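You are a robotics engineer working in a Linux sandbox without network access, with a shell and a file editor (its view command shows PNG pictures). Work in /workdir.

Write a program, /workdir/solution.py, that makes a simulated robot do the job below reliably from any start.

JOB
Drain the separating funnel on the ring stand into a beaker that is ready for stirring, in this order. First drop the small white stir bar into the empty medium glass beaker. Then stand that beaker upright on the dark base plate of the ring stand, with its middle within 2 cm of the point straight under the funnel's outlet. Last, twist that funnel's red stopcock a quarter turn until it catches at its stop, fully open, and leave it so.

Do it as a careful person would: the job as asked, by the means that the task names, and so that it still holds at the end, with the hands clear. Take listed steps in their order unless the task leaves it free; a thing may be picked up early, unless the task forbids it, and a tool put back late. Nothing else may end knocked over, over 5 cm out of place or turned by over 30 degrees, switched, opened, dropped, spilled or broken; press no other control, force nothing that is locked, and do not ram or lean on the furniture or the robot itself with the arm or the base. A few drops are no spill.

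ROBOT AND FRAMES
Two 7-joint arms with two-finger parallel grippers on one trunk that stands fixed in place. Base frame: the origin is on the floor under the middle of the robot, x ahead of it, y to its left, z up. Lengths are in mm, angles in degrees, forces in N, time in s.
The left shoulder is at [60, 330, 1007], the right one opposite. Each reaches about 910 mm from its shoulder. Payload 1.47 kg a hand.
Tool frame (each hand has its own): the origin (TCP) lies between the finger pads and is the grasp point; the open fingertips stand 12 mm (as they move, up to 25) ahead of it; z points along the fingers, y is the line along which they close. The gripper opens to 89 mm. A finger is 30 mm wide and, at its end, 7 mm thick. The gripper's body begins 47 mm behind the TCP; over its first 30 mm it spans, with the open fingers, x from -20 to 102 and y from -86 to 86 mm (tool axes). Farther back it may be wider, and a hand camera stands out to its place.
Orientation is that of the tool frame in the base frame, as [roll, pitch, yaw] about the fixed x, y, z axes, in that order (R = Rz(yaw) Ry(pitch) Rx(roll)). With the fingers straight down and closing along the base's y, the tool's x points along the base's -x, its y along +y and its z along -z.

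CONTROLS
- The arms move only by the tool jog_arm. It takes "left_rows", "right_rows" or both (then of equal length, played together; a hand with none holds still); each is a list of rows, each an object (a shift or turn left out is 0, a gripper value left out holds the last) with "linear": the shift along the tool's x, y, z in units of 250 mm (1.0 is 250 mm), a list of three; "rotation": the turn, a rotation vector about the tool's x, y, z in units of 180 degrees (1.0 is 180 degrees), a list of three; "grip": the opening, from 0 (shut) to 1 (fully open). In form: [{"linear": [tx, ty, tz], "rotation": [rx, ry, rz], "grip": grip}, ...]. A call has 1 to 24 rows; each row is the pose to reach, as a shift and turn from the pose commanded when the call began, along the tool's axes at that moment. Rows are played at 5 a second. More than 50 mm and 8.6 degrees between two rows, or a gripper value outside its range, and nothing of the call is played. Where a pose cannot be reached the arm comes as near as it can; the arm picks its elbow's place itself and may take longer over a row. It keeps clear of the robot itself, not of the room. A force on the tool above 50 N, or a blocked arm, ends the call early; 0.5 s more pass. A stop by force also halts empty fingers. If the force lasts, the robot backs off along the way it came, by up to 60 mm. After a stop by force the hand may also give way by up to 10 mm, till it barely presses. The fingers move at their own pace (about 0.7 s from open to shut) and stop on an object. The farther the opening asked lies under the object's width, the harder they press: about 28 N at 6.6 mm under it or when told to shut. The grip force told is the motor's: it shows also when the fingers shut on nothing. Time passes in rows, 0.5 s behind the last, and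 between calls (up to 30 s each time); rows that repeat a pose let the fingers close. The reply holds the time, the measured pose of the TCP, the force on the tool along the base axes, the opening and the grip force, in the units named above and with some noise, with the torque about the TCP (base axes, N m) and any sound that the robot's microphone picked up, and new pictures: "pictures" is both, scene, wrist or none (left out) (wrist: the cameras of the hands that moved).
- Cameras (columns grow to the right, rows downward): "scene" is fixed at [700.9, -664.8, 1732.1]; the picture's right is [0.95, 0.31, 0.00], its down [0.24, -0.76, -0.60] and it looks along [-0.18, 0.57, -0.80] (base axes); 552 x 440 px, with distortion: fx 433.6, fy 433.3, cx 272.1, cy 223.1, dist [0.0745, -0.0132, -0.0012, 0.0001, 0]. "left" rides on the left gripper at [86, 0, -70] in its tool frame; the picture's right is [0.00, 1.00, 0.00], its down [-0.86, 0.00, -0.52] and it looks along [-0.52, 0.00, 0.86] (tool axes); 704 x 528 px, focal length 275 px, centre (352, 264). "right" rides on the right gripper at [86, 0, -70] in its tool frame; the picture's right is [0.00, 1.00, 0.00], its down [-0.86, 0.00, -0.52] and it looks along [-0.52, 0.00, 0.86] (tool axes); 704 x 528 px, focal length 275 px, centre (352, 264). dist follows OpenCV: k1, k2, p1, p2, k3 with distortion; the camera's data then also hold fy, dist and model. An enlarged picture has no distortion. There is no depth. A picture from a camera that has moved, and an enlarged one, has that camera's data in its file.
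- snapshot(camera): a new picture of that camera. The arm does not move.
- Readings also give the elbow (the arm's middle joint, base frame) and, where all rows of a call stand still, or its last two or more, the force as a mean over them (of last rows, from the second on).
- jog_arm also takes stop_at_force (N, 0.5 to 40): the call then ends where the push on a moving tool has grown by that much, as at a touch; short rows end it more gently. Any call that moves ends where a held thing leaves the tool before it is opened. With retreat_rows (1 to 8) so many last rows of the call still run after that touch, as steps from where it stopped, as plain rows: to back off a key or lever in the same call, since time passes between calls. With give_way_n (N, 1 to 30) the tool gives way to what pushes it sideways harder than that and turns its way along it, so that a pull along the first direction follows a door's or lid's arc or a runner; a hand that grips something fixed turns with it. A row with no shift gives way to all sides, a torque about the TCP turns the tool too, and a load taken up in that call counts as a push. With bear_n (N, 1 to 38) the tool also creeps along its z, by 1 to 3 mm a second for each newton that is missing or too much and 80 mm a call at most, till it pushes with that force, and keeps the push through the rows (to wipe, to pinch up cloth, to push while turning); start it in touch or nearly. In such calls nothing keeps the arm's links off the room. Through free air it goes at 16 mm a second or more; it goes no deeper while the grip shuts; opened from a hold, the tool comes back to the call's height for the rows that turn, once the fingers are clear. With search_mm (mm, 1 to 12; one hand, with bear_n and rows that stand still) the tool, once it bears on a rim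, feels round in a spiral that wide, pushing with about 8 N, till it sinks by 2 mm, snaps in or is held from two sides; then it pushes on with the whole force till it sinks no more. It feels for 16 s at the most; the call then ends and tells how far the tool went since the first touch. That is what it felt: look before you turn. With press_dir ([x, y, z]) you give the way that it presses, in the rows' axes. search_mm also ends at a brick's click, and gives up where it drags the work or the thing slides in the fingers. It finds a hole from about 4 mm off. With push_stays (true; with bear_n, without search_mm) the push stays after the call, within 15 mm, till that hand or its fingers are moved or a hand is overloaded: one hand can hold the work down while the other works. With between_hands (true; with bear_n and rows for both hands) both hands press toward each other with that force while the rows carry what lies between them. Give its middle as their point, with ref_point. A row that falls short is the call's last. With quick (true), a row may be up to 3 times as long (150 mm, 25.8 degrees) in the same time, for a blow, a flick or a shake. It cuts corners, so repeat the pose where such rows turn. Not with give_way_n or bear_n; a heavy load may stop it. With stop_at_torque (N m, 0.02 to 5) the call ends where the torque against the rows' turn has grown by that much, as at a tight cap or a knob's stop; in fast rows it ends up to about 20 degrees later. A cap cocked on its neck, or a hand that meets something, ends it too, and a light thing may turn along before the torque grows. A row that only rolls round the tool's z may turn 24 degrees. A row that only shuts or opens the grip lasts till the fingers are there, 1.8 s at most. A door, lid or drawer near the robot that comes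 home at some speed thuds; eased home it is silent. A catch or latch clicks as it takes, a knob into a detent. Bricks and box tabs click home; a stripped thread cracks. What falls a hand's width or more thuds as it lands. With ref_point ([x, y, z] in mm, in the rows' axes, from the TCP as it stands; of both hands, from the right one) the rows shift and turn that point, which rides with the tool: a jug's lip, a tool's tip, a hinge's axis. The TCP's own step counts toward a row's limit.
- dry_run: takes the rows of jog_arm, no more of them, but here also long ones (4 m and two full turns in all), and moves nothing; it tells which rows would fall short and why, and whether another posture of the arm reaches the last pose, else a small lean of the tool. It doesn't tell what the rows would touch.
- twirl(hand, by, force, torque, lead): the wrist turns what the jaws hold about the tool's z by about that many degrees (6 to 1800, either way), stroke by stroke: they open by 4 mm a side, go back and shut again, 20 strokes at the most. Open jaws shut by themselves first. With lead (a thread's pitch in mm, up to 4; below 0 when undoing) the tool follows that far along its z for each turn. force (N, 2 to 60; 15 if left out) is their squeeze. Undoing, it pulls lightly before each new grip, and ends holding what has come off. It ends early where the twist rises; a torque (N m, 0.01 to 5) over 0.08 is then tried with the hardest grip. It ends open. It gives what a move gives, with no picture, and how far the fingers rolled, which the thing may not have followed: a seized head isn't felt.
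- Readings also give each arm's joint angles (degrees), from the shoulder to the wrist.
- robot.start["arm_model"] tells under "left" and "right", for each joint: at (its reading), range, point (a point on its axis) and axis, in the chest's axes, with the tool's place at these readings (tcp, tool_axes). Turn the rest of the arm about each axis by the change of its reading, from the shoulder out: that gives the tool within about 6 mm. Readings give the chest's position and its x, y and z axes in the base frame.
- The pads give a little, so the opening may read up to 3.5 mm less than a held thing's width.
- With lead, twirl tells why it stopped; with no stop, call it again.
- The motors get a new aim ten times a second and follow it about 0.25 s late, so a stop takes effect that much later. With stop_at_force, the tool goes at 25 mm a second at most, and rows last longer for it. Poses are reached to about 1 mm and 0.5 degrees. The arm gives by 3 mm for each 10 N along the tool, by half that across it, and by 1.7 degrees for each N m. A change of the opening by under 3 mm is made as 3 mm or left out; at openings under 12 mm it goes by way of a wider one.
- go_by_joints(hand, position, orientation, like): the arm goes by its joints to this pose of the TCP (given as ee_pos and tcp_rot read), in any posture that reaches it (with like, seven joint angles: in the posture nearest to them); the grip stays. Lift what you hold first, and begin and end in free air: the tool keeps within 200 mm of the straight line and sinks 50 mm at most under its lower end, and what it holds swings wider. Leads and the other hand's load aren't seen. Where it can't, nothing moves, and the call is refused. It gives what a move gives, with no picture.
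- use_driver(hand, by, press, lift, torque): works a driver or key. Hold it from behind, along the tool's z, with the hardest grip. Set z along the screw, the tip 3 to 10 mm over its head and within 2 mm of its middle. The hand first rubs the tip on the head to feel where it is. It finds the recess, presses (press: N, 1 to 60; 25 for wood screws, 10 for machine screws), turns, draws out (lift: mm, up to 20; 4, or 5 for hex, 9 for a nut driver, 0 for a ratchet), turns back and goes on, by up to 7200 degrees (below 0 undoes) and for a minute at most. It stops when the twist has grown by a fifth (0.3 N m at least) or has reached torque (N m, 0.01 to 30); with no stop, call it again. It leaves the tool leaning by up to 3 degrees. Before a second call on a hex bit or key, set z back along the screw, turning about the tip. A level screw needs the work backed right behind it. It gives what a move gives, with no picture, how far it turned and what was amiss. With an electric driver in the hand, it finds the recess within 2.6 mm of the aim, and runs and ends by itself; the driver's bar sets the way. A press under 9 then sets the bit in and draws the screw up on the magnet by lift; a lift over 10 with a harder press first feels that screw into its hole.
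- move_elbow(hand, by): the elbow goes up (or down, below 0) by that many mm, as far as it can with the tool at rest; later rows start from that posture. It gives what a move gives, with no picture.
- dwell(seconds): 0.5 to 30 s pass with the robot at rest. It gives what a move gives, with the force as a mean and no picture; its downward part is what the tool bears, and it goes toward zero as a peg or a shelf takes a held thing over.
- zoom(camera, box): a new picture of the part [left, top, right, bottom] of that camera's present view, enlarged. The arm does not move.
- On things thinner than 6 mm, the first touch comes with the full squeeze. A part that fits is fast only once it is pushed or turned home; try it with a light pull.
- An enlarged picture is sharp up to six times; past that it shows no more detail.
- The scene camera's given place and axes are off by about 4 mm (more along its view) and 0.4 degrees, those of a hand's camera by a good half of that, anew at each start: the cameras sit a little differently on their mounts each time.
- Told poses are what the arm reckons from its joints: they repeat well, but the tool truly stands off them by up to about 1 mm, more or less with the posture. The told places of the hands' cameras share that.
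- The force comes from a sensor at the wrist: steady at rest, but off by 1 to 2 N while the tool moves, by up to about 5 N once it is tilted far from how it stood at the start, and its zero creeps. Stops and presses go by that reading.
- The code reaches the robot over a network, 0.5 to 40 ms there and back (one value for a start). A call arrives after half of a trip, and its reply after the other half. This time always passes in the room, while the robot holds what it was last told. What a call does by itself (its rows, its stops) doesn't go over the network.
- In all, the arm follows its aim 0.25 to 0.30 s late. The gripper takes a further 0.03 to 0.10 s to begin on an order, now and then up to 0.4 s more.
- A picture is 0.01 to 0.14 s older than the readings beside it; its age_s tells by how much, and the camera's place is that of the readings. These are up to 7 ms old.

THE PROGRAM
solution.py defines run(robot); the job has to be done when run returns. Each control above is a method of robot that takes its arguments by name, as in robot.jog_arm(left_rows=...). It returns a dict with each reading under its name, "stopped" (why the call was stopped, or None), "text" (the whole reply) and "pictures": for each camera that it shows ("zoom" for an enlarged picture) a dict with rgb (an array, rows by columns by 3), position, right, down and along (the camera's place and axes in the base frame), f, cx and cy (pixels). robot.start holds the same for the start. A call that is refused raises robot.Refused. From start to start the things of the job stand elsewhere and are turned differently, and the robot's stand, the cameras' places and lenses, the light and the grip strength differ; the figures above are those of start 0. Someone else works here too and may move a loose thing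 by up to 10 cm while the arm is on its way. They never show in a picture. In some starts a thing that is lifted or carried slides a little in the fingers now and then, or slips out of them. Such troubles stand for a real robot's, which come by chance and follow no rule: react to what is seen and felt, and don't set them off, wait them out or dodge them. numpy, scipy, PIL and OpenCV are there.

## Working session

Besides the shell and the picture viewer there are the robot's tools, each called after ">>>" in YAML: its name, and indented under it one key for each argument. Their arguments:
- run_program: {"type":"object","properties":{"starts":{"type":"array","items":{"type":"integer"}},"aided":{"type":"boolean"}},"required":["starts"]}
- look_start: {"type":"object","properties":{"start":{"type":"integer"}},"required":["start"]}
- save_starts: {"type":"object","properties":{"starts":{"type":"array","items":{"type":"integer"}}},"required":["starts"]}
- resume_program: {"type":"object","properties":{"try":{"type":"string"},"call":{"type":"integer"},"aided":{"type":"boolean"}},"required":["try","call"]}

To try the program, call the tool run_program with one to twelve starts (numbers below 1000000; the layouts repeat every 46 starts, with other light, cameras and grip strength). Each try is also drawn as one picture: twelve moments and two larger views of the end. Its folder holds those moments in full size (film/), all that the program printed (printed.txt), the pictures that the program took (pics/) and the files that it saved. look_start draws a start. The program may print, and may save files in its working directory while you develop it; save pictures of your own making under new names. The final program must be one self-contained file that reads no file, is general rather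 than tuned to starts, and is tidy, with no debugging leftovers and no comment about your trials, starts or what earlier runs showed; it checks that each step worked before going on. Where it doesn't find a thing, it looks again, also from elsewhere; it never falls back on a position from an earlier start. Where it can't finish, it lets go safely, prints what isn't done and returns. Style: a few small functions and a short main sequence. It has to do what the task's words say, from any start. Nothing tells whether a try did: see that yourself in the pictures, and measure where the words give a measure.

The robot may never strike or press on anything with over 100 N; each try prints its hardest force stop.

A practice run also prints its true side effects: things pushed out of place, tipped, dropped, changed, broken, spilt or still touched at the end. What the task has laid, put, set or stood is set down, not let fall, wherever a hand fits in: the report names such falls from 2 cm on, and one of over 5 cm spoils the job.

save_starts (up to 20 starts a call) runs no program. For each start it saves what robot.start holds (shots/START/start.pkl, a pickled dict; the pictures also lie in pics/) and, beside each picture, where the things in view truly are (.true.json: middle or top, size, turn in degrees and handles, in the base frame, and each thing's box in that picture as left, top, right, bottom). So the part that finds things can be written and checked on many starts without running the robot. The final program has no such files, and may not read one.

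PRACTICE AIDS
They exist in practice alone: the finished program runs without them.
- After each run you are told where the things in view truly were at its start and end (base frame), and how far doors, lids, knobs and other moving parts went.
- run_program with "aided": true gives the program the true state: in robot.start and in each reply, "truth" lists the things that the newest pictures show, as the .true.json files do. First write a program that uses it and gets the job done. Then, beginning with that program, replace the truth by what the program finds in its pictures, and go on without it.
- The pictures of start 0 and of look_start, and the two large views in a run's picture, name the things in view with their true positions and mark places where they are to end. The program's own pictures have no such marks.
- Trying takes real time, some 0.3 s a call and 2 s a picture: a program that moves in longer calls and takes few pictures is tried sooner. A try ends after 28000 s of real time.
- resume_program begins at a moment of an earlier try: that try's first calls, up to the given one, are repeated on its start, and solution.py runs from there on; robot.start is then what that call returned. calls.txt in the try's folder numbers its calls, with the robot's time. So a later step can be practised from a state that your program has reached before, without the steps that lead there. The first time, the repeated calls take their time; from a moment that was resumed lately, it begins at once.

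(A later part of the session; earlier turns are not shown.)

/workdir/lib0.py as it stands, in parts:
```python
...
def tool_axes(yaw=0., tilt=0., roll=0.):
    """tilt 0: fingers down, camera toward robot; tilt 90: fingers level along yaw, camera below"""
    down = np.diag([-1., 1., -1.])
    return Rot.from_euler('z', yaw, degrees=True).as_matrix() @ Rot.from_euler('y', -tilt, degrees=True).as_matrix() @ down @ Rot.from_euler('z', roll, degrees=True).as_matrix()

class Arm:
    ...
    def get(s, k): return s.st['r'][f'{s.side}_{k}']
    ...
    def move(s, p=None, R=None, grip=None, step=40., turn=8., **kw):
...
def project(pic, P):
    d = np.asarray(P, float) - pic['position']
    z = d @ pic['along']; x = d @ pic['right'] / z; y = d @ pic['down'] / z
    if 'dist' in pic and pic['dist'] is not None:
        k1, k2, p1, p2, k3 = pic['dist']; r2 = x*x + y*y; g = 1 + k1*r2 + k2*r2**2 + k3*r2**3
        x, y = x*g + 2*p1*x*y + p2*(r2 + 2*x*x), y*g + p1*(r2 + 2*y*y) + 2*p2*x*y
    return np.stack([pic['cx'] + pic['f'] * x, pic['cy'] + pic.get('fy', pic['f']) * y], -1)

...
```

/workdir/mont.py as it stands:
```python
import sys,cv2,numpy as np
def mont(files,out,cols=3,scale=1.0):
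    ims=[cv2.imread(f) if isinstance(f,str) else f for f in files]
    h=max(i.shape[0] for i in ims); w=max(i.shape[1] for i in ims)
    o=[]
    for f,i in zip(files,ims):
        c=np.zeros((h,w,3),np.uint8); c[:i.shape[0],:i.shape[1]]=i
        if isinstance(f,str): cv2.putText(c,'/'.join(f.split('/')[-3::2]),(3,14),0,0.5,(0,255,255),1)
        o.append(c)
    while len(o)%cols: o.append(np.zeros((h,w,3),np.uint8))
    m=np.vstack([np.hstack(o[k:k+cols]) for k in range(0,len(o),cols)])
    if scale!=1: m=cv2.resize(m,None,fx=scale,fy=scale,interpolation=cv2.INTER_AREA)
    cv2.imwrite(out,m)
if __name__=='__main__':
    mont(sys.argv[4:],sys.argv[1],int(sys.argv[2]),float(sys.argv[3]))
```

View /workdir/pics/a.png

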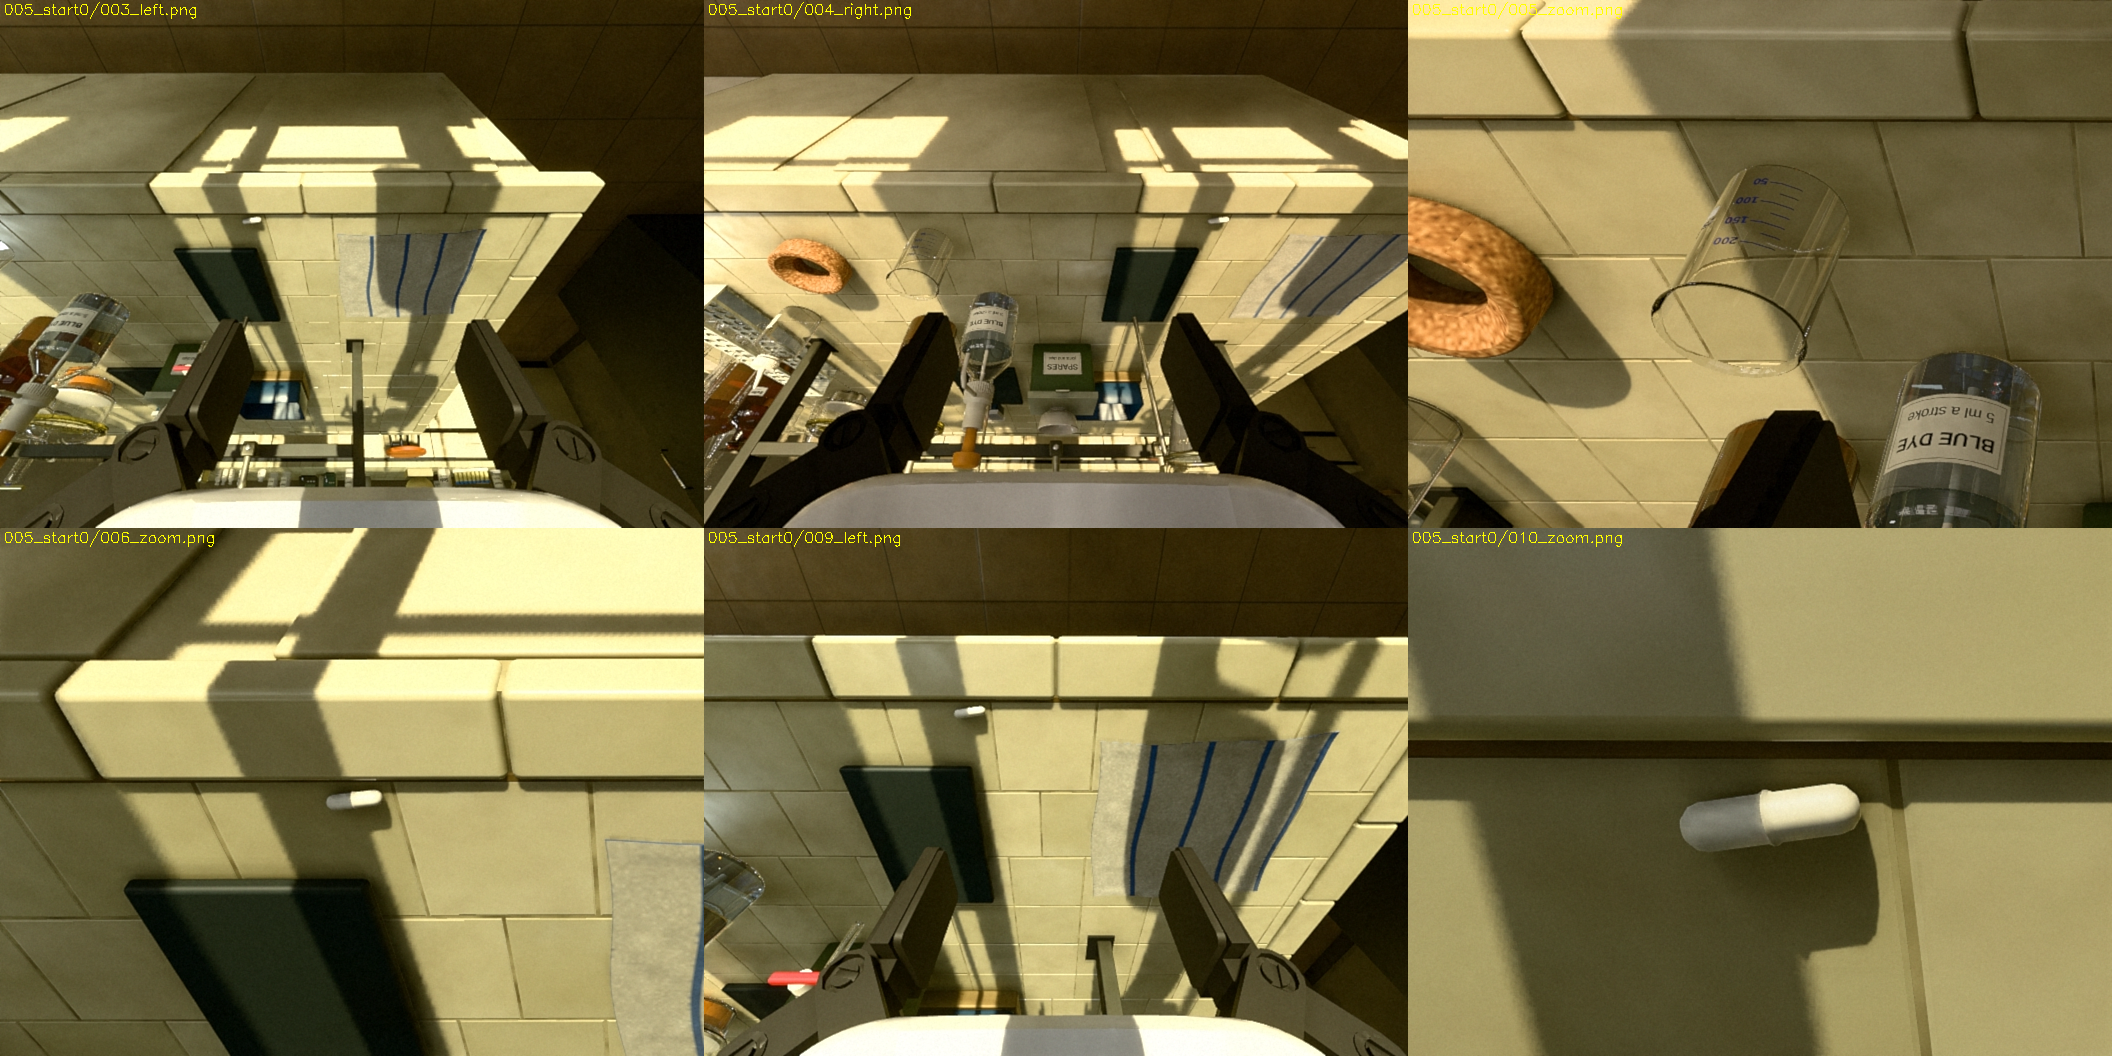

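View /workdir/pics/b.png

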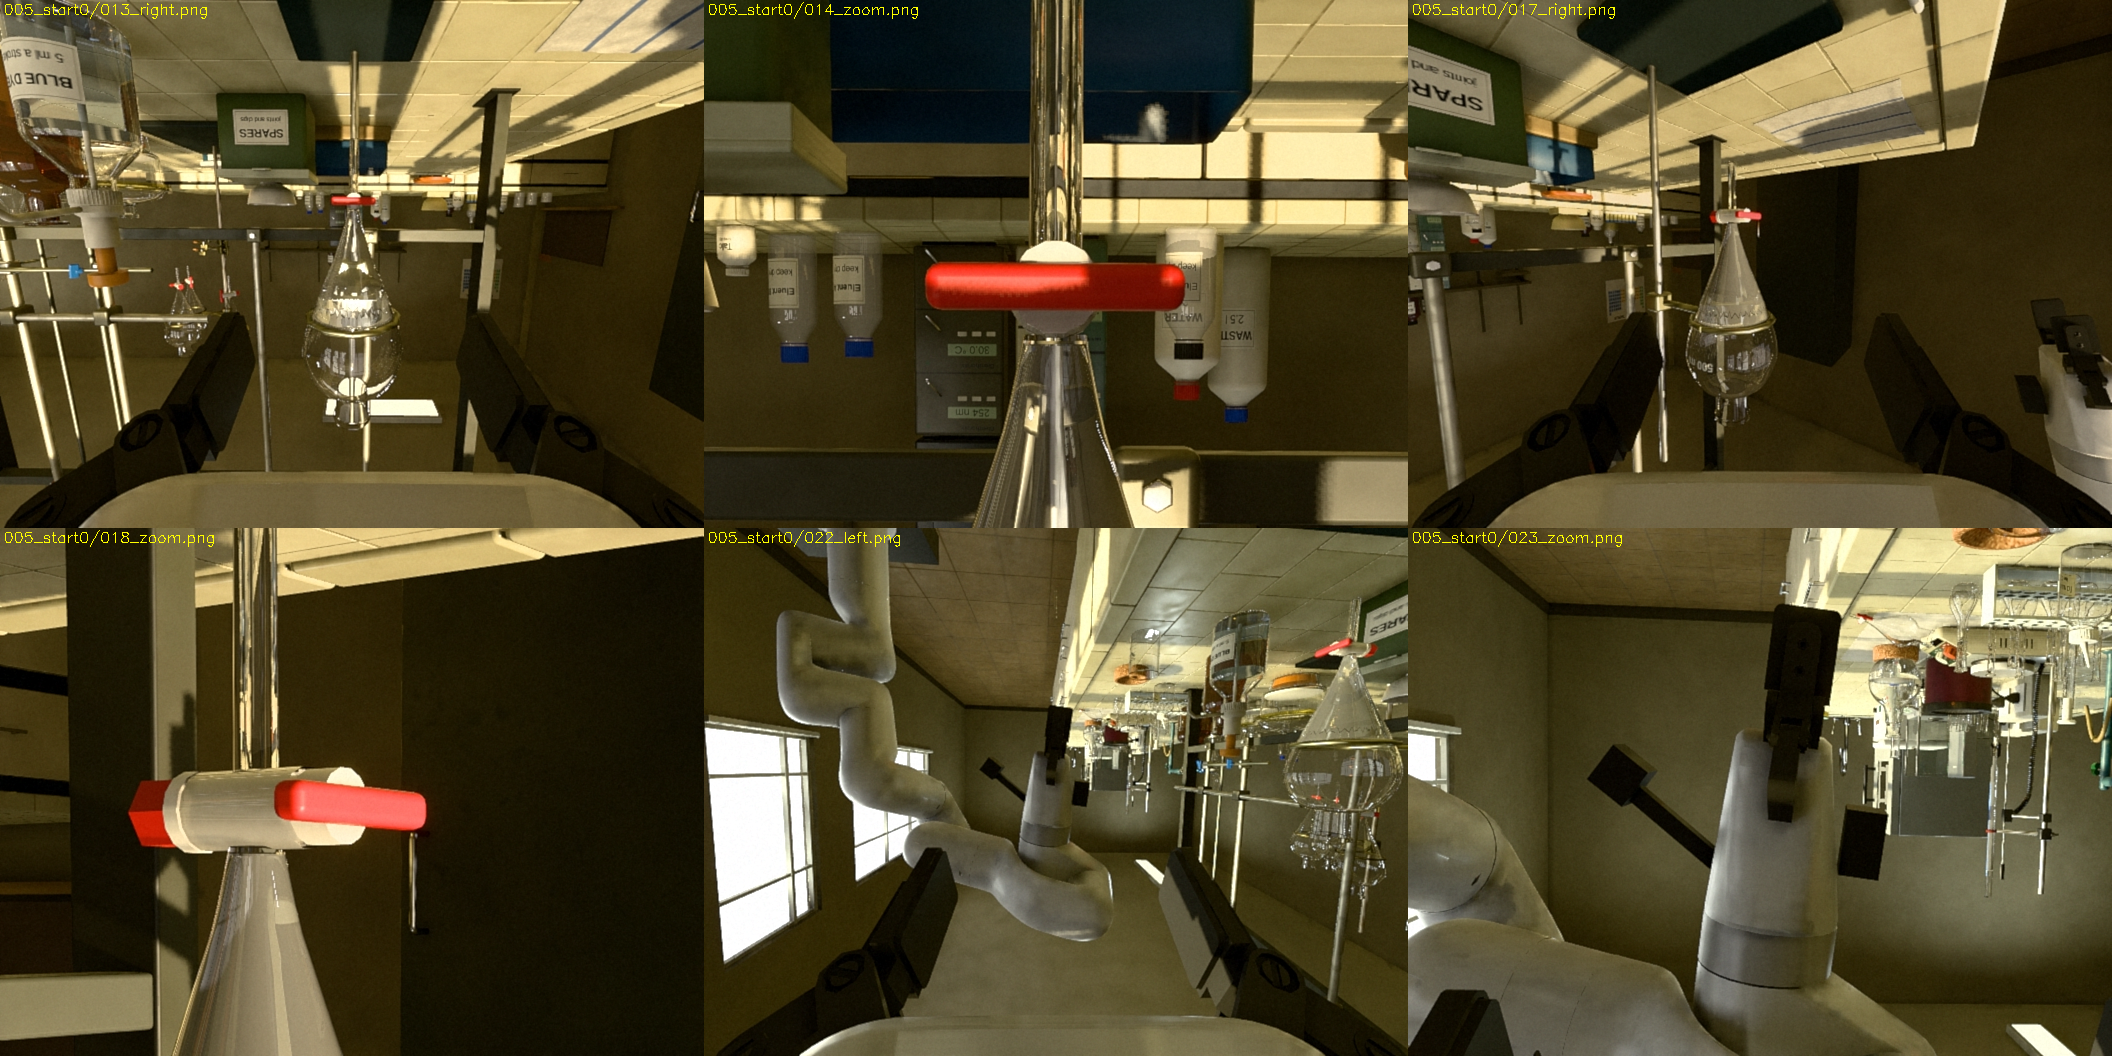

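```bash
cd /workdir; python3 mont.py pics/a.png 3 1 $(ls runs/005_start0/pics/*.png | grep -v 000_ | tail -n +12 | head -6); cat runs/005_start0/pics/{014,018,023,025,027,029}_zoom.json; head -c 1500 runs/005_start0/printed.txt
```

```text
{"position": [504.9, -30.2, 1093.7], "right": [0.0067, 1.0, -0.0042], "down": [-0.1905, 0.0054, 0.9816], "along": [0.9816, -0.0058, 0.1905], "f": 1612.3, "cx": 340.3, "cy": 657.1, "age_s": 0.037}{"position": [564.1, -233.2, 1102.4], "right": [-0.8193, 0.5734, -0.006], "down": [-0.0683, -0.0871, 0.9939], "along": [0.5694, 0.8146, 0.1105], "f": 1612.3, "cx": 422.4, "cy": 563.2, "age_s": 0.02}{"position": [413.8, 254.5, 1220.6], "right": [0.9979, 0.0587, -0.0267], "down": [0.0216, 0.0866, 0.996], "along": [0.0607, -0.9946, 0.0851], "f": 744.1, "cx": 387.2, "cy": 311.4, "age_s": 0.039}{"position": [413.7, 254.7, 1220.8], "right": [0.9979, 0.0593, -0.0255], "down": [0.0203, 0.0856, 0.9961], "along": [0.0612, -0.9946, 0.0841], "f": 744.1, "cx": 387.2, "cy": 311.4, "age_s": 0.017}{"position": [413.5, 254.6, 1220.9], "right": [0.9979, 0.0593, -0.0253], "down": [0.0202, 0.0855, 0.9961], "along": [0.0612, -0.9946, 0.0841], "f": 744.1, "cx": 387.2, "cy": 311.4, "age_s": 0.028}{"position": [413.5, 254.6, 1220.9], "right": [0.9979, 0.0592, -0.0255], "down": [0.0204, 0.0856, 0.9961], "along": [0.0612, -0.9946, 0.0841], "f": 744.1, "cx": 387.2, "cy": 311.4, "age_s": 0.03}[{'name': 'magnetic stir bar', 'centre': [603.0, 47.0, 904.0], 'size': [30.0, 9.0, 9.0], 'yaw': -82.0, 'tilt': 0, 'foot_top_z': [900.0, 909.0]}, {'name': 'medium glass beaker', 'centre': [655.0, -408.0, 947.0], 'size': [72.0, 72.0, 94.0], 'yaw': -79.0, 'tilt': 0, 'foot_top_z': [900.0, 994.0]}, {'name': 'ring stand base', 'top': [740.0, -30.0, 912.0], 'size': [120.0, 120.0], 'yaw': -90.0},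 {'name': 'ring stand stopcock', 'centre': [734.0, -30.0, 1084.0], 'handles': [[720.0, -30.0, 1084.0]], 'moves': 'turns', 'axis': [1.0, 0.0, 0.0], 'pivot': [740.0, -30.0, 1084.0], 'now': 0.0, 'shut_open': [0.0, 90.0]}, {'name': 'separating funnel', 'centre': [740.0, -30.0, 1161.0], 'size': [91.0, 86.0, 255.0], 'yaw': 0.0, 'tilt': 0, 'foot_top_z': [1034.0, 1289.0]}, {'name': 'ring stand', 'centre': [770.0, -30.0, 1150.0], 'size': [140.0, 220.0, 500.0], 'yaw': -90.0, 'tilt': 0, 'foot_top_z': [900.0, 1400.0]}]
left at [ 450.   200.1 1199.4] err [ 0.   0.1 -0.6] 0.2 [16.6, -20.5, 3.7, 103.3, -3.9, 83.0, -160.0] [-0.5, -0.1, 0.3]
right at [ 449.7 -199.8 1199.8] err [-0.3  0.2 -0.2] 0.2 [67.6, -25.4, -32.0, 102.0, -22.1, 87.7, -144.6] [0.3, -0.3, -0.3]
{'position': array([ 348.8, -200.2, 1245.8]), 'right': array([ 0.0023,  1.    , -0.001 ]), 'down': array([ 0.6935, -0.0008,  0.7205]), 'along': array([ 0.7205, -0.0024, -0.6935]), 'f': 806.1, 'cx': 742.1, 'cy': 269.9, 'age_s': 0.037, 'rgb': (528, 704, 3)}
left at [ 620.5  130.2 1100.3] err [0.5 0.2 0.3] 0.1 [17.1, 28.1, 4.2, 57.1, -1.9, 94.8, -159.3]
```

View /workdir/pics/a.png

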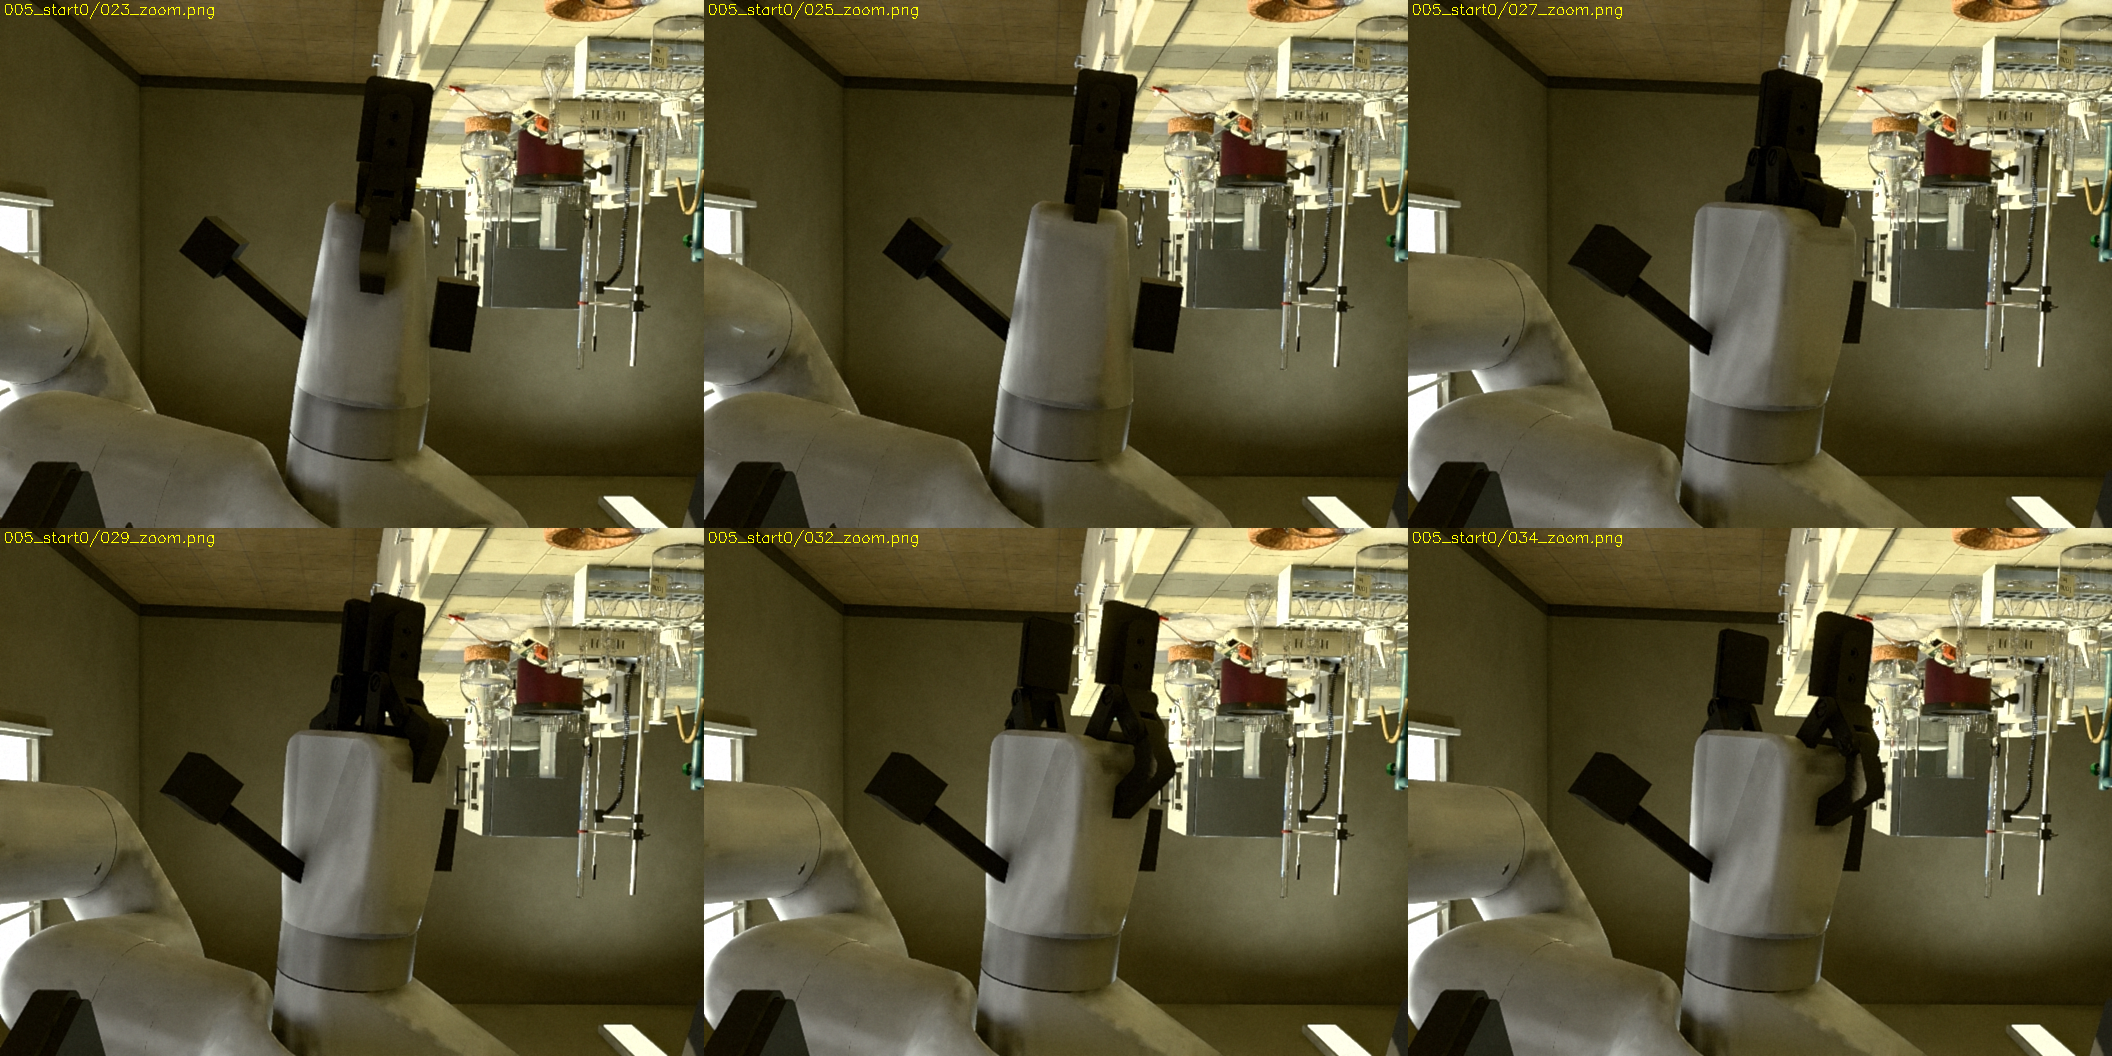

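```bash
cd /workdir; cat > dev.py <<'E'
import json,cv2,numpy as np
from lib0 import project
def load(path):
    d=json.load(open(path[:-4]+'.json'))
    p={k:(np.array(v) if isinstance(v,list) else v) for k,v in d.items()}
    p['rgb']=cv2.imread(path)[:,:,::-1].copy(); return p
def ray(p,uv):
    d=p['along']+p['right']*(uv[0]-p['cx'])/p['f']+p['down']*(uv[1]-p['cy'])/p.get('fy',p['f']); return d/np.linalg.norm(d)
def onz(p,uv,z): d=ray(p,uv); return p['position']+d*(z-p['position'][2])/d[2]
def onx(p,uv,x): d=ray(p,uv); return p['position']+d*(x-p['position'][0])/d[0]
def tri(*obs):
    A=np.zeros((3,3));b=np.zeros(3)
    for p,uv in obs:
        d=ray(p,uv);M=np.eye(3)-np.outer(d,d);A+=M;b+=M@p['position']
    return np.linalg.solve(A,b)
def ortho(p,z,x0,x1,y0,y1,s=1.):
    X,Y=np.meshgrid(np.arange(x1,x0,-1/s),np.arange(y1,y0,-1/s),indexing='ij')
    uv=project(p,np.stack([X,Y,0*X+z],-1)).astype(np.float32)
    return cv2.remap(p['rgb'],uv[...,0]-.5,uv[...,1]-.5,cv2.INTER_LINEAR)
E
python3 -c "
from dev import *
np.set_printoptions(precision=1,suppress=True)
L=lambda n:load('runs/005_start0/pics/'+n+'.png')
a,b=L('014_zoom'),L('018_zoom')
print('handle ends',onx(a,(221,285),720),onx(a,(481,285),720),onx(a,(350,263),720),onx(a,(350,309),720),'plug',onx(a,(352,240),724),onx(a,(352,336),724))
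print('left end',tri((a,(221,285)),(b,(285,800-528))),'right',tri((a,(481,285)),(b,(420,812-528))))
print('nut',project(b,[[740,-30,1084],[760,-30,1084],[765,-30,1084],[724,-30,1084],[716,-47,1084],[724,-47,1084],[716,-13,1084]]))
c=L('010_zoom');print('bar',onz(c,(272,300),904.5),onz(c,(452,275),904.5),'lip',onz(c,(350,228),900),onz(c,(350,212),900),onz(c,(350,190),900))
d=L('009_left');e=L('003_left');f=L('004_right')
print('lip joint',tri((d,(351,170)),(e,(303,213))),tri((d,(351,112)),(e,(303,183))))
print('plate',[onz(d,uv,912) for uv in [(135,243),(268,243),(290,375)]])
print('cork',onz(f,(105,265),920),onz(f,(65,260),915),'towel',[onz(d,uv,900) for uv in [(396,214),(634,205),(392,368),(553,362)]])
print(onz(f,(285,293),900))
cv2.imwrite('pics/a.png',np.hstack([ortho(p,900,500,1100,-700,600,1)[:,:,::-1].transpose(1,0,2) for p in (d,e,f)]))
"; python3 mont.py pics/b.png 2 1 runs/005_start0/pics/013_right.png runs/005_start0/pics/022_left.png runs/005_start0/pics/004_right.png shots/1/pics/000_scene.png
```

```text
handle ends [ 720.   -47.2 1086.2] [ 720.   -13.4 1086.1] [ 720.   -30.4 1083.4] [ 720.   -30.4 1089.2] plug [ 724.   -30.2 1080.2] [ 724.   -30.1 1092.6]
left end [ 719.2  -47.1 1086.2] right [ 718.5  -13.5 1086.1]
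nut [[254.3 269.7]
 [165.2 273.8]
 [144.1 274.8]
 [331.3 266.1]
 [302.4 256.8]
 [260.8 258.9]
 [434.1 270.8]]
bar [607.9  32.8 904.5] [603.8  62.9 904.5] lip [597.4  46.1 900. ] [594.9  46.5 900. ] [591.4  47.1 900. ]
lip joint [592.1 128.7 905.5] [546.2 131.2 897.8]
plate [array([665.5, -97. , 912. ]), array([665.3,  42.6, 912. ]), array([879.4,  40.7, 912. ])]
cork [ 689.2 -625.7  920. ] [ 681.9 -692.8  915. ] towel [array([637.8, 176. , 900. ]), array([627.9, 416.2, 900. ]), array([879. , 190.1, 900. ]), array([865.1, 424.1, 900. ])]
[ 793.  -338.1  900. ]
```

View /workdir/pics/b.png

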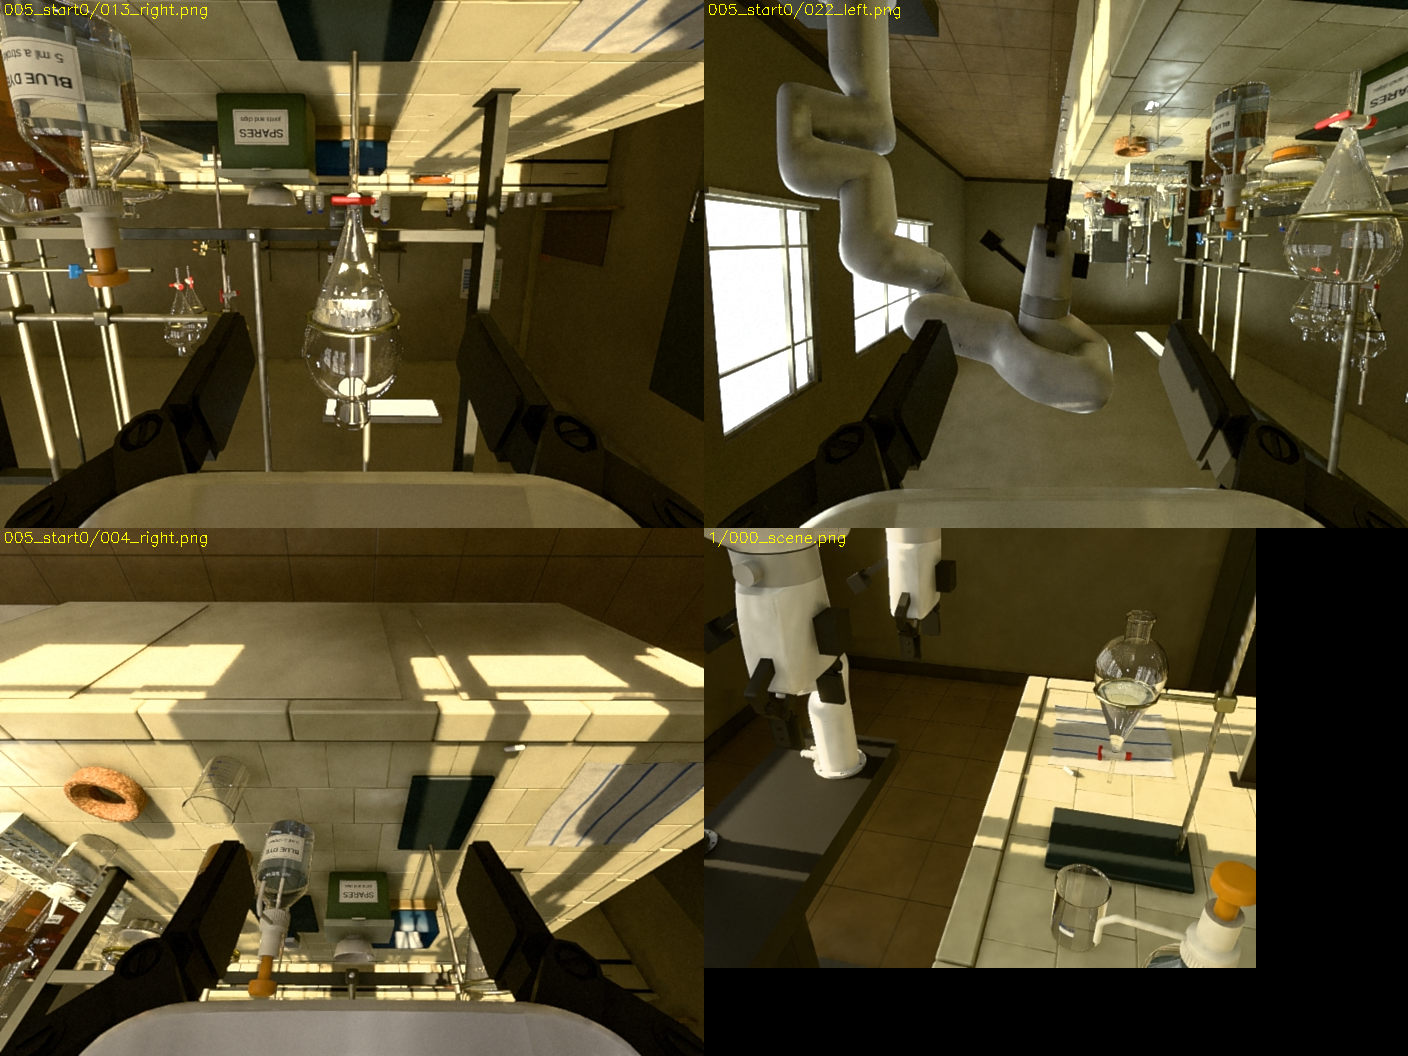

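```bash
cd /workdir; cat > kin.py <<'E'
import pickle,numpy as np
from scipy.spatial.transform import Rotation as Rot
from scipy.optimize import least_squares
from lib0 import tool_axes
S=pickle.load(open('shots/0/start.pkl','rb'))
def fk(m,q,pts=False):
    R=np.eye(3);t=np.array([0,0,1007.]);P=[]
    for a,p,d in zip(m['axis'],m['point'],np.radians(np.subtract(q,m['at']))):
        P.append(R@p+t)
        J=Rot.from_rotvec(np.array(a)/np.linalg.norm(a)*d).as_matrix()
        t=t+R@(p-J@p);R=R@J
    out=(R@m['tcp']+t,R@np.array(m['tool_axes']).T)
    return out+(np.array(P),) if pts else out
def ik(side,p,R,q0,w=(0,0,1,0,0,0,0)):
    m=S['arm_model'][side];lo,hi=np.array(m['range']).T
    def f(q):
        a,B=fk(m,q);return np.r_[a-p,Rot.from_matrix(B@R.T).as_rotvec()*300,0.003*(np.array(w)+.01)*(q-q0)]
    r=least_squares(f,np.clip(q0,lo+3,hi-3),bounds=(lo+2,hi-2));return r.x,np.linalg.norm(r.fun[:6])
if __name__=='__main__':
    np.set_printoptions(precision=0,suppress=True,linewidth=200)
    m=S['arm_model']['right']
    print(fk(m,[57.9,-2.8,-21.3,114.4,-86.8,34.9,-80.8]))
    print(fk(m,np.zeros(7),True))
    for name,tilt,roll in (('D',55,0),('H',75,180)):
      for p in [(585,-288),(655,-408),(836,-73),(790,70),(690,-30),(582,-142),(682,-42)]:
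        rad=np.degrees(np.arctan2(p[1]+330,p[0]-60))
        for off in (-15,0):
          for q0 in ([rad,0,0,90,0,0,-160 if roll==0 else 0],[rad,0,0,90,-90,30,-90 if roll==0 else 90]):
            q,e=ik('right',np.array([*p,970.]),tool_axes(rad+off,tilt,roll),np.array(q0,float),w=(0,0,1,0,1,0,0))
            P=fk(m,q,True)[2]
            print(name,p,off,q,round(e,1),'elbow',P[3],'wrist',P[5])
E
python3 kin.py
```

```text
(array([ 600.,  -30., 1150.]), array([[-0.,  0.,  1.],
       [-0.,  1., -0.],
       [-1., -0., -0.]]))
(array([ -41., -330., 1889.]), array([[-1.,  0.,  0.],
       [-0., -1., -0.],
       [ 0., -0.,  1.]]), array([[  60., -330., 1007.],
       [  60., -330., 1007.],
       [  60., -330., 1300.],
       [ 113., -330., 1300.],
       [  35., -330., 1642.],
       [  35., -330., 1642.],
       [ -41., -330., 1740.]]))
D (585, -288) -15 [   6.   -6.   -4.  136. -113.   11.  -60.] 0.0 elbow [  84. -331. 1304.] wrist [ 396. -320. 1143.]
D (585, -288) -15 [   3.   -6.   -1.  136. -113.   11.  -59.] 0.0 elbow [  84. -330. 1304.] wrist [ 396. -320. 1143.]
D (585, -288) 0 [ -32.   -4.   34.  152.   -7.  -24. -173.] 0.0 elbow [  97. -318. 1302.] wrist [ 341. -317. 1050.]
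D (585, -288) 0 [  37.   -3.  -34.  126. -173.   -1.   -9.] 0.0 elbow [ 101. -335. 1302.] wrist [ 427. -313. 1173.]
D (655, -408) -15 [ -11.    7.    1.  122. -107.   11.  -66.] 0.0 elbow [ 147. -346. 1291.] wrist [ 458. -402. 1137.]
D (655, -408) -15 [ -10.    7.    0.  121. -107.   11.  -66.] 0.0 elbow [ 148. -346. 1291.] wrist [ 458. -402. 1137.]
D (655, -408) 0 [   2.    9.  -12.  137.   -7.  -21. -173.] 0.0 elbow [ 157. -337. 1288.] wrist [ 410. -385. 1050.]
D (655, -408) 0 [ -47.   13.   35.  115. -139.   -0.  -50.] 0.0 elbow [ 154. -387. 1284.] wrist [ 475. -443. 1151.]
D (836, -73) -15 [  37.   48.  -26.   77.   -9.    6. -147.] 0.0 elbow [ 274. -199. 1168.] wrist [ 600. -128. 1059.]
D (836, -73) -15 [   8.   47.   16.   70.  -71.   20. -111.] 0.0 elbow [ 305. -282. 1170.] wrist [ 622. -156. 1089.]
D (836, -73) 0 [  16.   45.    2.   79.   -9.    1. -173.] 0.0 elbow [ 295. -261. 1177.] wrist [ 606. -159. 1050.]
D (836, -73) 0 [  -4.   50.   29.   72.  -65.   11. -135.] 0.0 elbow [ 316. -322. 1158.] wrist [ 631. -197. 1067.]
D (790, 70) -15 [  45.   51.  -24.   71.  -10.    9. -147.] 0.0 elbow [ 259. -164. 1154.] wrist [ 568.  -27. 1060.]
D (790, 70) -15 [  18.   51.   18.   65.  -70.   23. -115.] 0.0 elbow [ 302. -235. 1153.] wrist [ 592.  -49. 1085.]
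D (790, 70) 0 [  26.   49.    3.   73.   -9.    4. -173.] 0.0 elbow [ 287. -216. 1162.] wrist [ 579.  -56. 1050.]
D (790, 70) 0 [   7.   54.   31.   67.  -63.   14. -139.] 0.0 elbow [ 319. -271. 1142.] wrist [ 608.  -87. 1064.]
D (690, -30) -15 [  67.   32.  -44.  113.    6.   -8. -158.] 0.0 elbow [ 165. -173. 1237.] wrist [ 456. -102. 1054.]
D (690, -30) -15 [ 23.  23.   0. 102. -90.  10. -83.] 0.0 elbow [ 212. -266. 1255.] wrist [ 510. -140. 1119.]
D (690, -30) 0 [  27.   24.   -3.  114.   -7.  -13. -173.] 0.0 elbow [ 210. -258. 1254.] wrist [ 472. -144. 1050.]
D (690, -30) 0 [  37.   28.  -25.  103.  -73.  -16. -104.] 0.0 elbow [ 215. -240. 1244.] wrist [ 530. -188. 1096.]
D (582, -142) -15 [  17.   -1.   -0.  130. -112.   11.  -61.] 0.0 elbow [ 108. -315. 1300.] wrist [ 407. -224. 1142.]
D (582, -142) -15 [  17.   -1.   -0.  130. -112.   11.  -61.] 0.0 elbow [ 108. -315. 1300.] wrist [ 407. -224. 1142.]
D (582, -142) 0 [  66.    3.  -49.  146.   -7.  -23. -173.] 0.0 elbow [ 115. -302. 1298.] wrist [ 354. -234. 1050.]
D (582, -142) 0 [ -10.    3.   28.  121. -172.   -2.  -11.] 0.0 elbow [ 126. -316. 1297.] wrist [ 437. -209. 1173.]
D (682, -42) -15 [  69.   30.  -46.  116.    8.   -9. -160.] 0.0 elbow [ 158. -176. 1242.] wrist [ 447. -109. 1053.]
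D (682, -42) -15 [ 23.  21.  -0. 105. -92.  10. -80.] 0.0 elbow [ 204. -271. 1261.] wrist [ 503. -149. 1122.]
D (682, -42) 0 [  26.   22.   -3.  117.   -7.  -14. -173.] 0.0 elbow [ 203. -262. 1259.] wrist [ 463. -154. 1050.]
D (682, -42) 0 [  42.   26.  -31.  108.  -65.  -18. -111.] 0.0 elbow [ 204. -237. 1250.] wrist [ 514. -198. 1089.]
H (585, -288) -15 [  13.   -6.   -3.  144. -146.   37.  157.] 0.0 elbow [  81. -328. 1304.] wrist [ 363. -277. 1101.]
H (585, -288) -15 [  11.   -6.   -1.  144. -146.   37.  157.] 0.0 elbow [  80. -327. 1304.] wrist [ 363. -277. 1102.]
H (585, -288) 0 [  5.  14.  -0. 154.   0. -63.  -0.] 0.0 elbow [ 181. -320. 1279.] wrist [ 328. -308.  960.]
H (585, -288) 0 [  70.  -17.  -66.  144. -173.   33.  159.] 0.0 elbow [  83. -407. 1294.] wrist [ 368. -332. 1103.]
H (655, -408) -15 [  -6.    7.    3.  129. -146.   35.  156.] 0.0 elbow [ 145. -337. 1292.] wrist [ 439. -352. 1101.]
H (655, -408) -15 [  -5.    7.    1.  129. -146.   35.  156.] 0.0 elbow [ 145. -336. 1292.] wrist [ 440. -352. 1101.]
H (655, -408) 0 [ -7.  22.  -0. 139.   0. -56.  -0.] 0.0 elbow [ 217. -350. 1259.] wrist [ 399. -374.  960.]
H (655, -408) 0 [ -75.   16.   68.  129. -173.   31.  160.] 0.0 elbow [ 133. -412. 1284.] wrist [ 433. -405. 1103.]
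H (836, -73) -15 [  27.   47.  -13.   70. -126.   14.  140.] 0.0 elbow [ 287. -227. 1170.] wrist [ 616. -134. 1090.]
H (836, -73) -15 [  22.   46.   -5.   71. -127.   17.  136.] 0.0 elbow [ 291. -242. 1173.] wrist [ 615. -139. 1087.]
H (836, -73) 0 [ 18.  52.  -0.  83.   0. -30.  -0.] 0.0 elbow [ 309. -247. 1148.] wrist [ 591. -154.  960.]
H (836, -73) 0 [  -4.   52.   32.   68. -157.   11.  134.] 0.0 elbow [ 319. -322. 1153.] wrist [ 640. -196. 1084.]
H (790, 70) -15 [  42.   52.  -23.   63. -119.    9.  140.] 0.0 elbow [ 268. -171. 1148.] wrist [ 585.  -30. 1090.]
H (790, 70) -15 [  33.   50.   -7.   65. -122.   15.  132.] 0.0 elbow [ 279. -195. 1157.] wrist [ 585.  -38. 1083.]
H (790, 70) 0 [ 29.  55.  -0.  78.   0. -27.  -0.] 0.0 elbow [ 296. -201. 1134.] wrist [564. -54. 960.]
H (790, 70) 0 [   8.   56.   30.   61. -153.    9.  130.] 0.0 elbow [ 321. -265. 1135.] wrist [ 620.  -90. 1081.]
H (690, -30) -15 [ 42.  36.  -6. 112.  35. -45. -15.] 0.0 elbow [ 225. -191. 1212.] wrist [433. -58. 963.]
H (690, -30) -15 [  26.   23.    2.  107. -143.   30.  150.] 0.0 elbow [ 204. -257. 1257.] wrist [ 479. -107. 1098.]
H (690, -30) 0 [ 25.  34.  -0. 117.   0. -46.  -0.] 0.0 elbow [ 246. -241. 1222.] wrist [ 457. -141.  960.]
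H (690, -30) 0 [  -2.   26.   29.  106. -173.   24.  162.] 0.0 elbow [ 229. -309. 1252.] wrist [ 502. -146. 1104.]
H (582, -142) -15 [  25.   -1.   -1.  139. -146.   36.  157.] 0.0 elbow [ 102. -311. 1301.] wrist [ 365. -190. 1102.]
H (582, -142) -15 [  25.   -1.   -0.  139. -146.   36.  157.] 0.0 elbow [ 102. -311. 1301.] wrist [ 365. -190. 1102.]
H (582, -142) 0 [ 20.  17.  -0. 149.   0. -60.  -0.] 0.0 elbow [ 187. -284. 1272.] wrist [ 339. -229.  960.]
H (582, -142) 0 [ -73.   82.   92.  144. -159.   51.   84.] 0.0 elbow [ 196. -592. 1048.] wrist [ 381. -295. 1026.]
H (682, -42) -15 [ 41.  35.  -6. 115.  34. -47. -14.] 0.0 elbow [ 222. -197. 1218.] wrist [425. -68. 963.]
H (682, -42) -15 [  25.   21.    2.  110. -143.   30.  151.] 0.0 elbow [ 197. -262. 1263.] wrist [ 470. -116. 1098.]
H (682, -42) 0 [ 25.  32.  -0. 120.   0. -47.  -0.] 0.0 elbow [ 241. -246. 1228.] wrist [ 448. -150.  960.]
H (682, -42) 0 [  -6.   24.   33.  109. -173.   25.  161.] 0.0 elbow [ 221. -318. 1257.] wrist [ 493. -156. 1103.]
```

```bash
cd /workdir; cat > body.py <<'E'
def run(robot):
    st = {'r': robot.start}
    L, Rr = Arm(robot, 'left', st), Arm(robot, 'right', st)
    snap = lambda c: robot.snapshot(camera=c)['pictures'][c]
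    L.move([480, 200, 1150], tool_axes(0, 0), grip=0)
    L.move([480, 200, 1150], tool_axes(80, 0)); L.move([480, 200, 1150], tool_axes(180, 0))
    def probe(x, y, g, z0=938):
        L.move([x, y, z0], tool_axes(180, 0), grip=g)
        r = L.move([x, y, z0 - 30], step=1.4, stop_at_force=3)
        m = robot.dwell(seconds=0.6); st['r'] = m
        print('PROBE', x, y, g, L.p, m['left_ft_force'], L.get('gripper_width'))
        L.move([x, y, z0])
    L.move([640, 130, 1000], tool_axes(180, 0))
    for g in (0, .1, .25, .5): probe(640, 130, g)
    probe(640, 130, .8, 932); probe(640, 130, 1, 930)
    for x in (612, 608, 606, 604, 602, 600, 595, 570): probe(x, 130, 0, 940)
    print(st['r']['text'])
    L.move([640, 130, 1000]); a = snap('left')
    L.move([620, 170, 1130], tool_axes(0, 25, 180)); a = snap('left')
E
cat lib0.py body.py > solution.py
```

```text
(no output)
```

>>> run_program:
  starts: [0]
  aided: true

```text
start 0: the program ran to its end; ended at 96 s after 64 calls; force stops 0; side effects: none; picture: runs/006_start0/film.png
truly, at the start (base frame, mm): magnetic stir bar middle [603.0, 47.0, 904.0], turned -82.0 degrees; medium glass beaker middle [655.0, -408.0, 947.0], turned -79.0 degrees; ring stand base top [740.0, -30.0, 912.0], turned -90.0 degrees; ring stand stopcock middle [734.0, -30.0, 1084.0], turned to 0.0 degrees (shut 0.0, open 90.0); separating funnel middle [740.0, -30.0, 1161.0], turned 0.0 degrees; ring stand middle [770.0, -30.0, 1150.0], turned -90.0 degrees
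truly, at the end (base frame, mm): magnetic stir bar middle [603.0, 47.0, 904.0], turned -82.0 degrees; medium glass beaker middle [655.0, -408.0, 947.0], turned -79.0 degrees; ring stand base top [740.0, -30.0, 912.0], turned -90.0 degrees; ring stand stopcock middle [734.0, -30.0, 1084.0], turned to 0.0 degrees (shut 0.0, open 90.0); separating funnel middle [740.0, -30.0, 1161.0], turned 0.0 degrees; glass cloth middle [752.0, 298.0, 901.0], its own corners [[621.0, 415.0, 903.0], [633.0, 176.0, 901.0], [875.0, 186.0, 902.0], [863.0, 425.0, 901.0]], 100% lying open; ring stand middle [770.0, -30.0, 1150.0], turned -90.0 degrees
truly, parts that move: ring stand stopcock turns from 0 (shut) to 90 (open) degrees: 0 at the start, 0 to 0 on the way, 0 at the end
ged by as much as was asked; the commanded pose now lies on the row's line, as far along as the tool got
left at [600.6 130.1 930. ] err [ 0.6  0.1 20. ] 0.1 [11.5, 22.8, 10.5, 93.5, -4.3, 64.6, 22.7] [-0.5, -0.2, 0.3]
PROBE 600 130 0 [600.6 130.  930. ] [-0.5, -0.1, 0.1] 0.0
left at [599.3 130.  939.5] err [-0.7  0.  -0.5] 0.0 [11.5, 22.1, 10.5, 92.9, -4.2, 65.8, 22.7] [-0.1, -0.4, 0.0]
left at [595.3 130.3 940.5] err [0.3 0.3 0.5] 0.4 [11.4, 20.7, 10.6, 94.9, -3.9, 64.5, 23.2] [-0.1, 0.2, -0.1]
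STOPPED stopped in row 9 (left hand): the force on the tool changed by as much as was asked; the commanded pose now lies on the row's line, as far along as the tool got
left at [595.8 129.8 930.2] err [ 0.8 -0.2 20.2] 0.0 [11.5, 21.3, 10.5, 95.7, -4.0, 63.1, 23.3] [-0.4, 0.2, 0.7]
PROBE 595 130 0 [595.8 129.8 930.2] [-0.4, 0.4, 0.1] 0.0
left at [594.4 130.3 940. ] err [-0.6  0.3  0. ] 0.0 [11.5, 20.5, 10.5, 95.2, -3.9, 64.3, 23.2] [-0.2, -0.1, 0.0]
left at [569.9 130.6 939.9] err [-0.1  0.6 -0.1] 0.3 [11.8, 16.3, 10.9, 101.1, -3.6, 62.9, 24.1] [-0.3, -0.2, 0.2]
STOPPED stopped in row 9 (left hand): the force on the tool changed by as much as was asked; the commanded pose now lies on the row's line, as far along as the tool got
left at [570.1 130.2 930.2] err [ 0.1  0.2 20.2] 0.1 [11.8, 16.9, 10.8, 101.9, -3.8, 61.5, 24.2] [-0.6, 0.0, 0.5]
PROBE 570 130 0 [570.2 130.2 930.2] [-0.4, -0.2, 0.3] 0.0
left at [569.7 129.4 940.1] err [-0.3 -0.6  0.1] 0.0 [11.9, 16.3, 10.9, 101.0, -3.6, 63.0, 24.1] [-0.3, 0.1, 0.0]
time: 93.0
left_ee_pos: [569.7, 129.4, 940.1]
left_tcp_rot: [-179.8, -0.1, 0.2]
left_ft_force: [-0.3, 0.1, 0.0]
left_ft_torque: [-0.01, -0.04, 0.0]
left_gripper_width: 0.0
left_finger_force: 22.5
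left_joint angles: [11.9, 16.3, 10.9, 101.0, -3.6, 63.0, 24.1]
left_elbow: [187.1, 292.8, 1274.0]
right_ee_pos: [334.1, -205.1, 1265.5]
right_tcp_rot: [180.0, 0.0, 179.9]
right_ft_force: [0.1, 0.0, 0.0]
right_ft_torque: [0.0, 0.0, 0.0]
right_gripper_width: 88.7
right_finger_force: 0.1
right_joint angles: [69.8, -25.0, -26.9, 85.7, -12.3, 116.3, -140.4]
right_elbow: [54.0, -415.2, 1292.0]
left joints allow a turn about the tool's z of: [230.0, -160.0]
chest position: [0.0, 0.1, 1007.0]
chest axes: [[1.0, 0.0, 0.0], [0.0, 1.0, 0.0], [0.0, 0.0, 1.0]]
left at [640.4 130.1 999.5] err [ 0.4  0.1 -0.5] 0.1 [12.2, 29.0, 9.8, 72.8, -5.0, 78.6, 22.0] [-0.3, -0.1, 0.0]
left at [ 620.2  170.6 1130.3] err [0.2 0.6 0.3] 0.4 [10.2, 2.1, 8.4, 96.4, -9.2, 58.0, 21.5] [-0.5, -0.6, 0.3]
```

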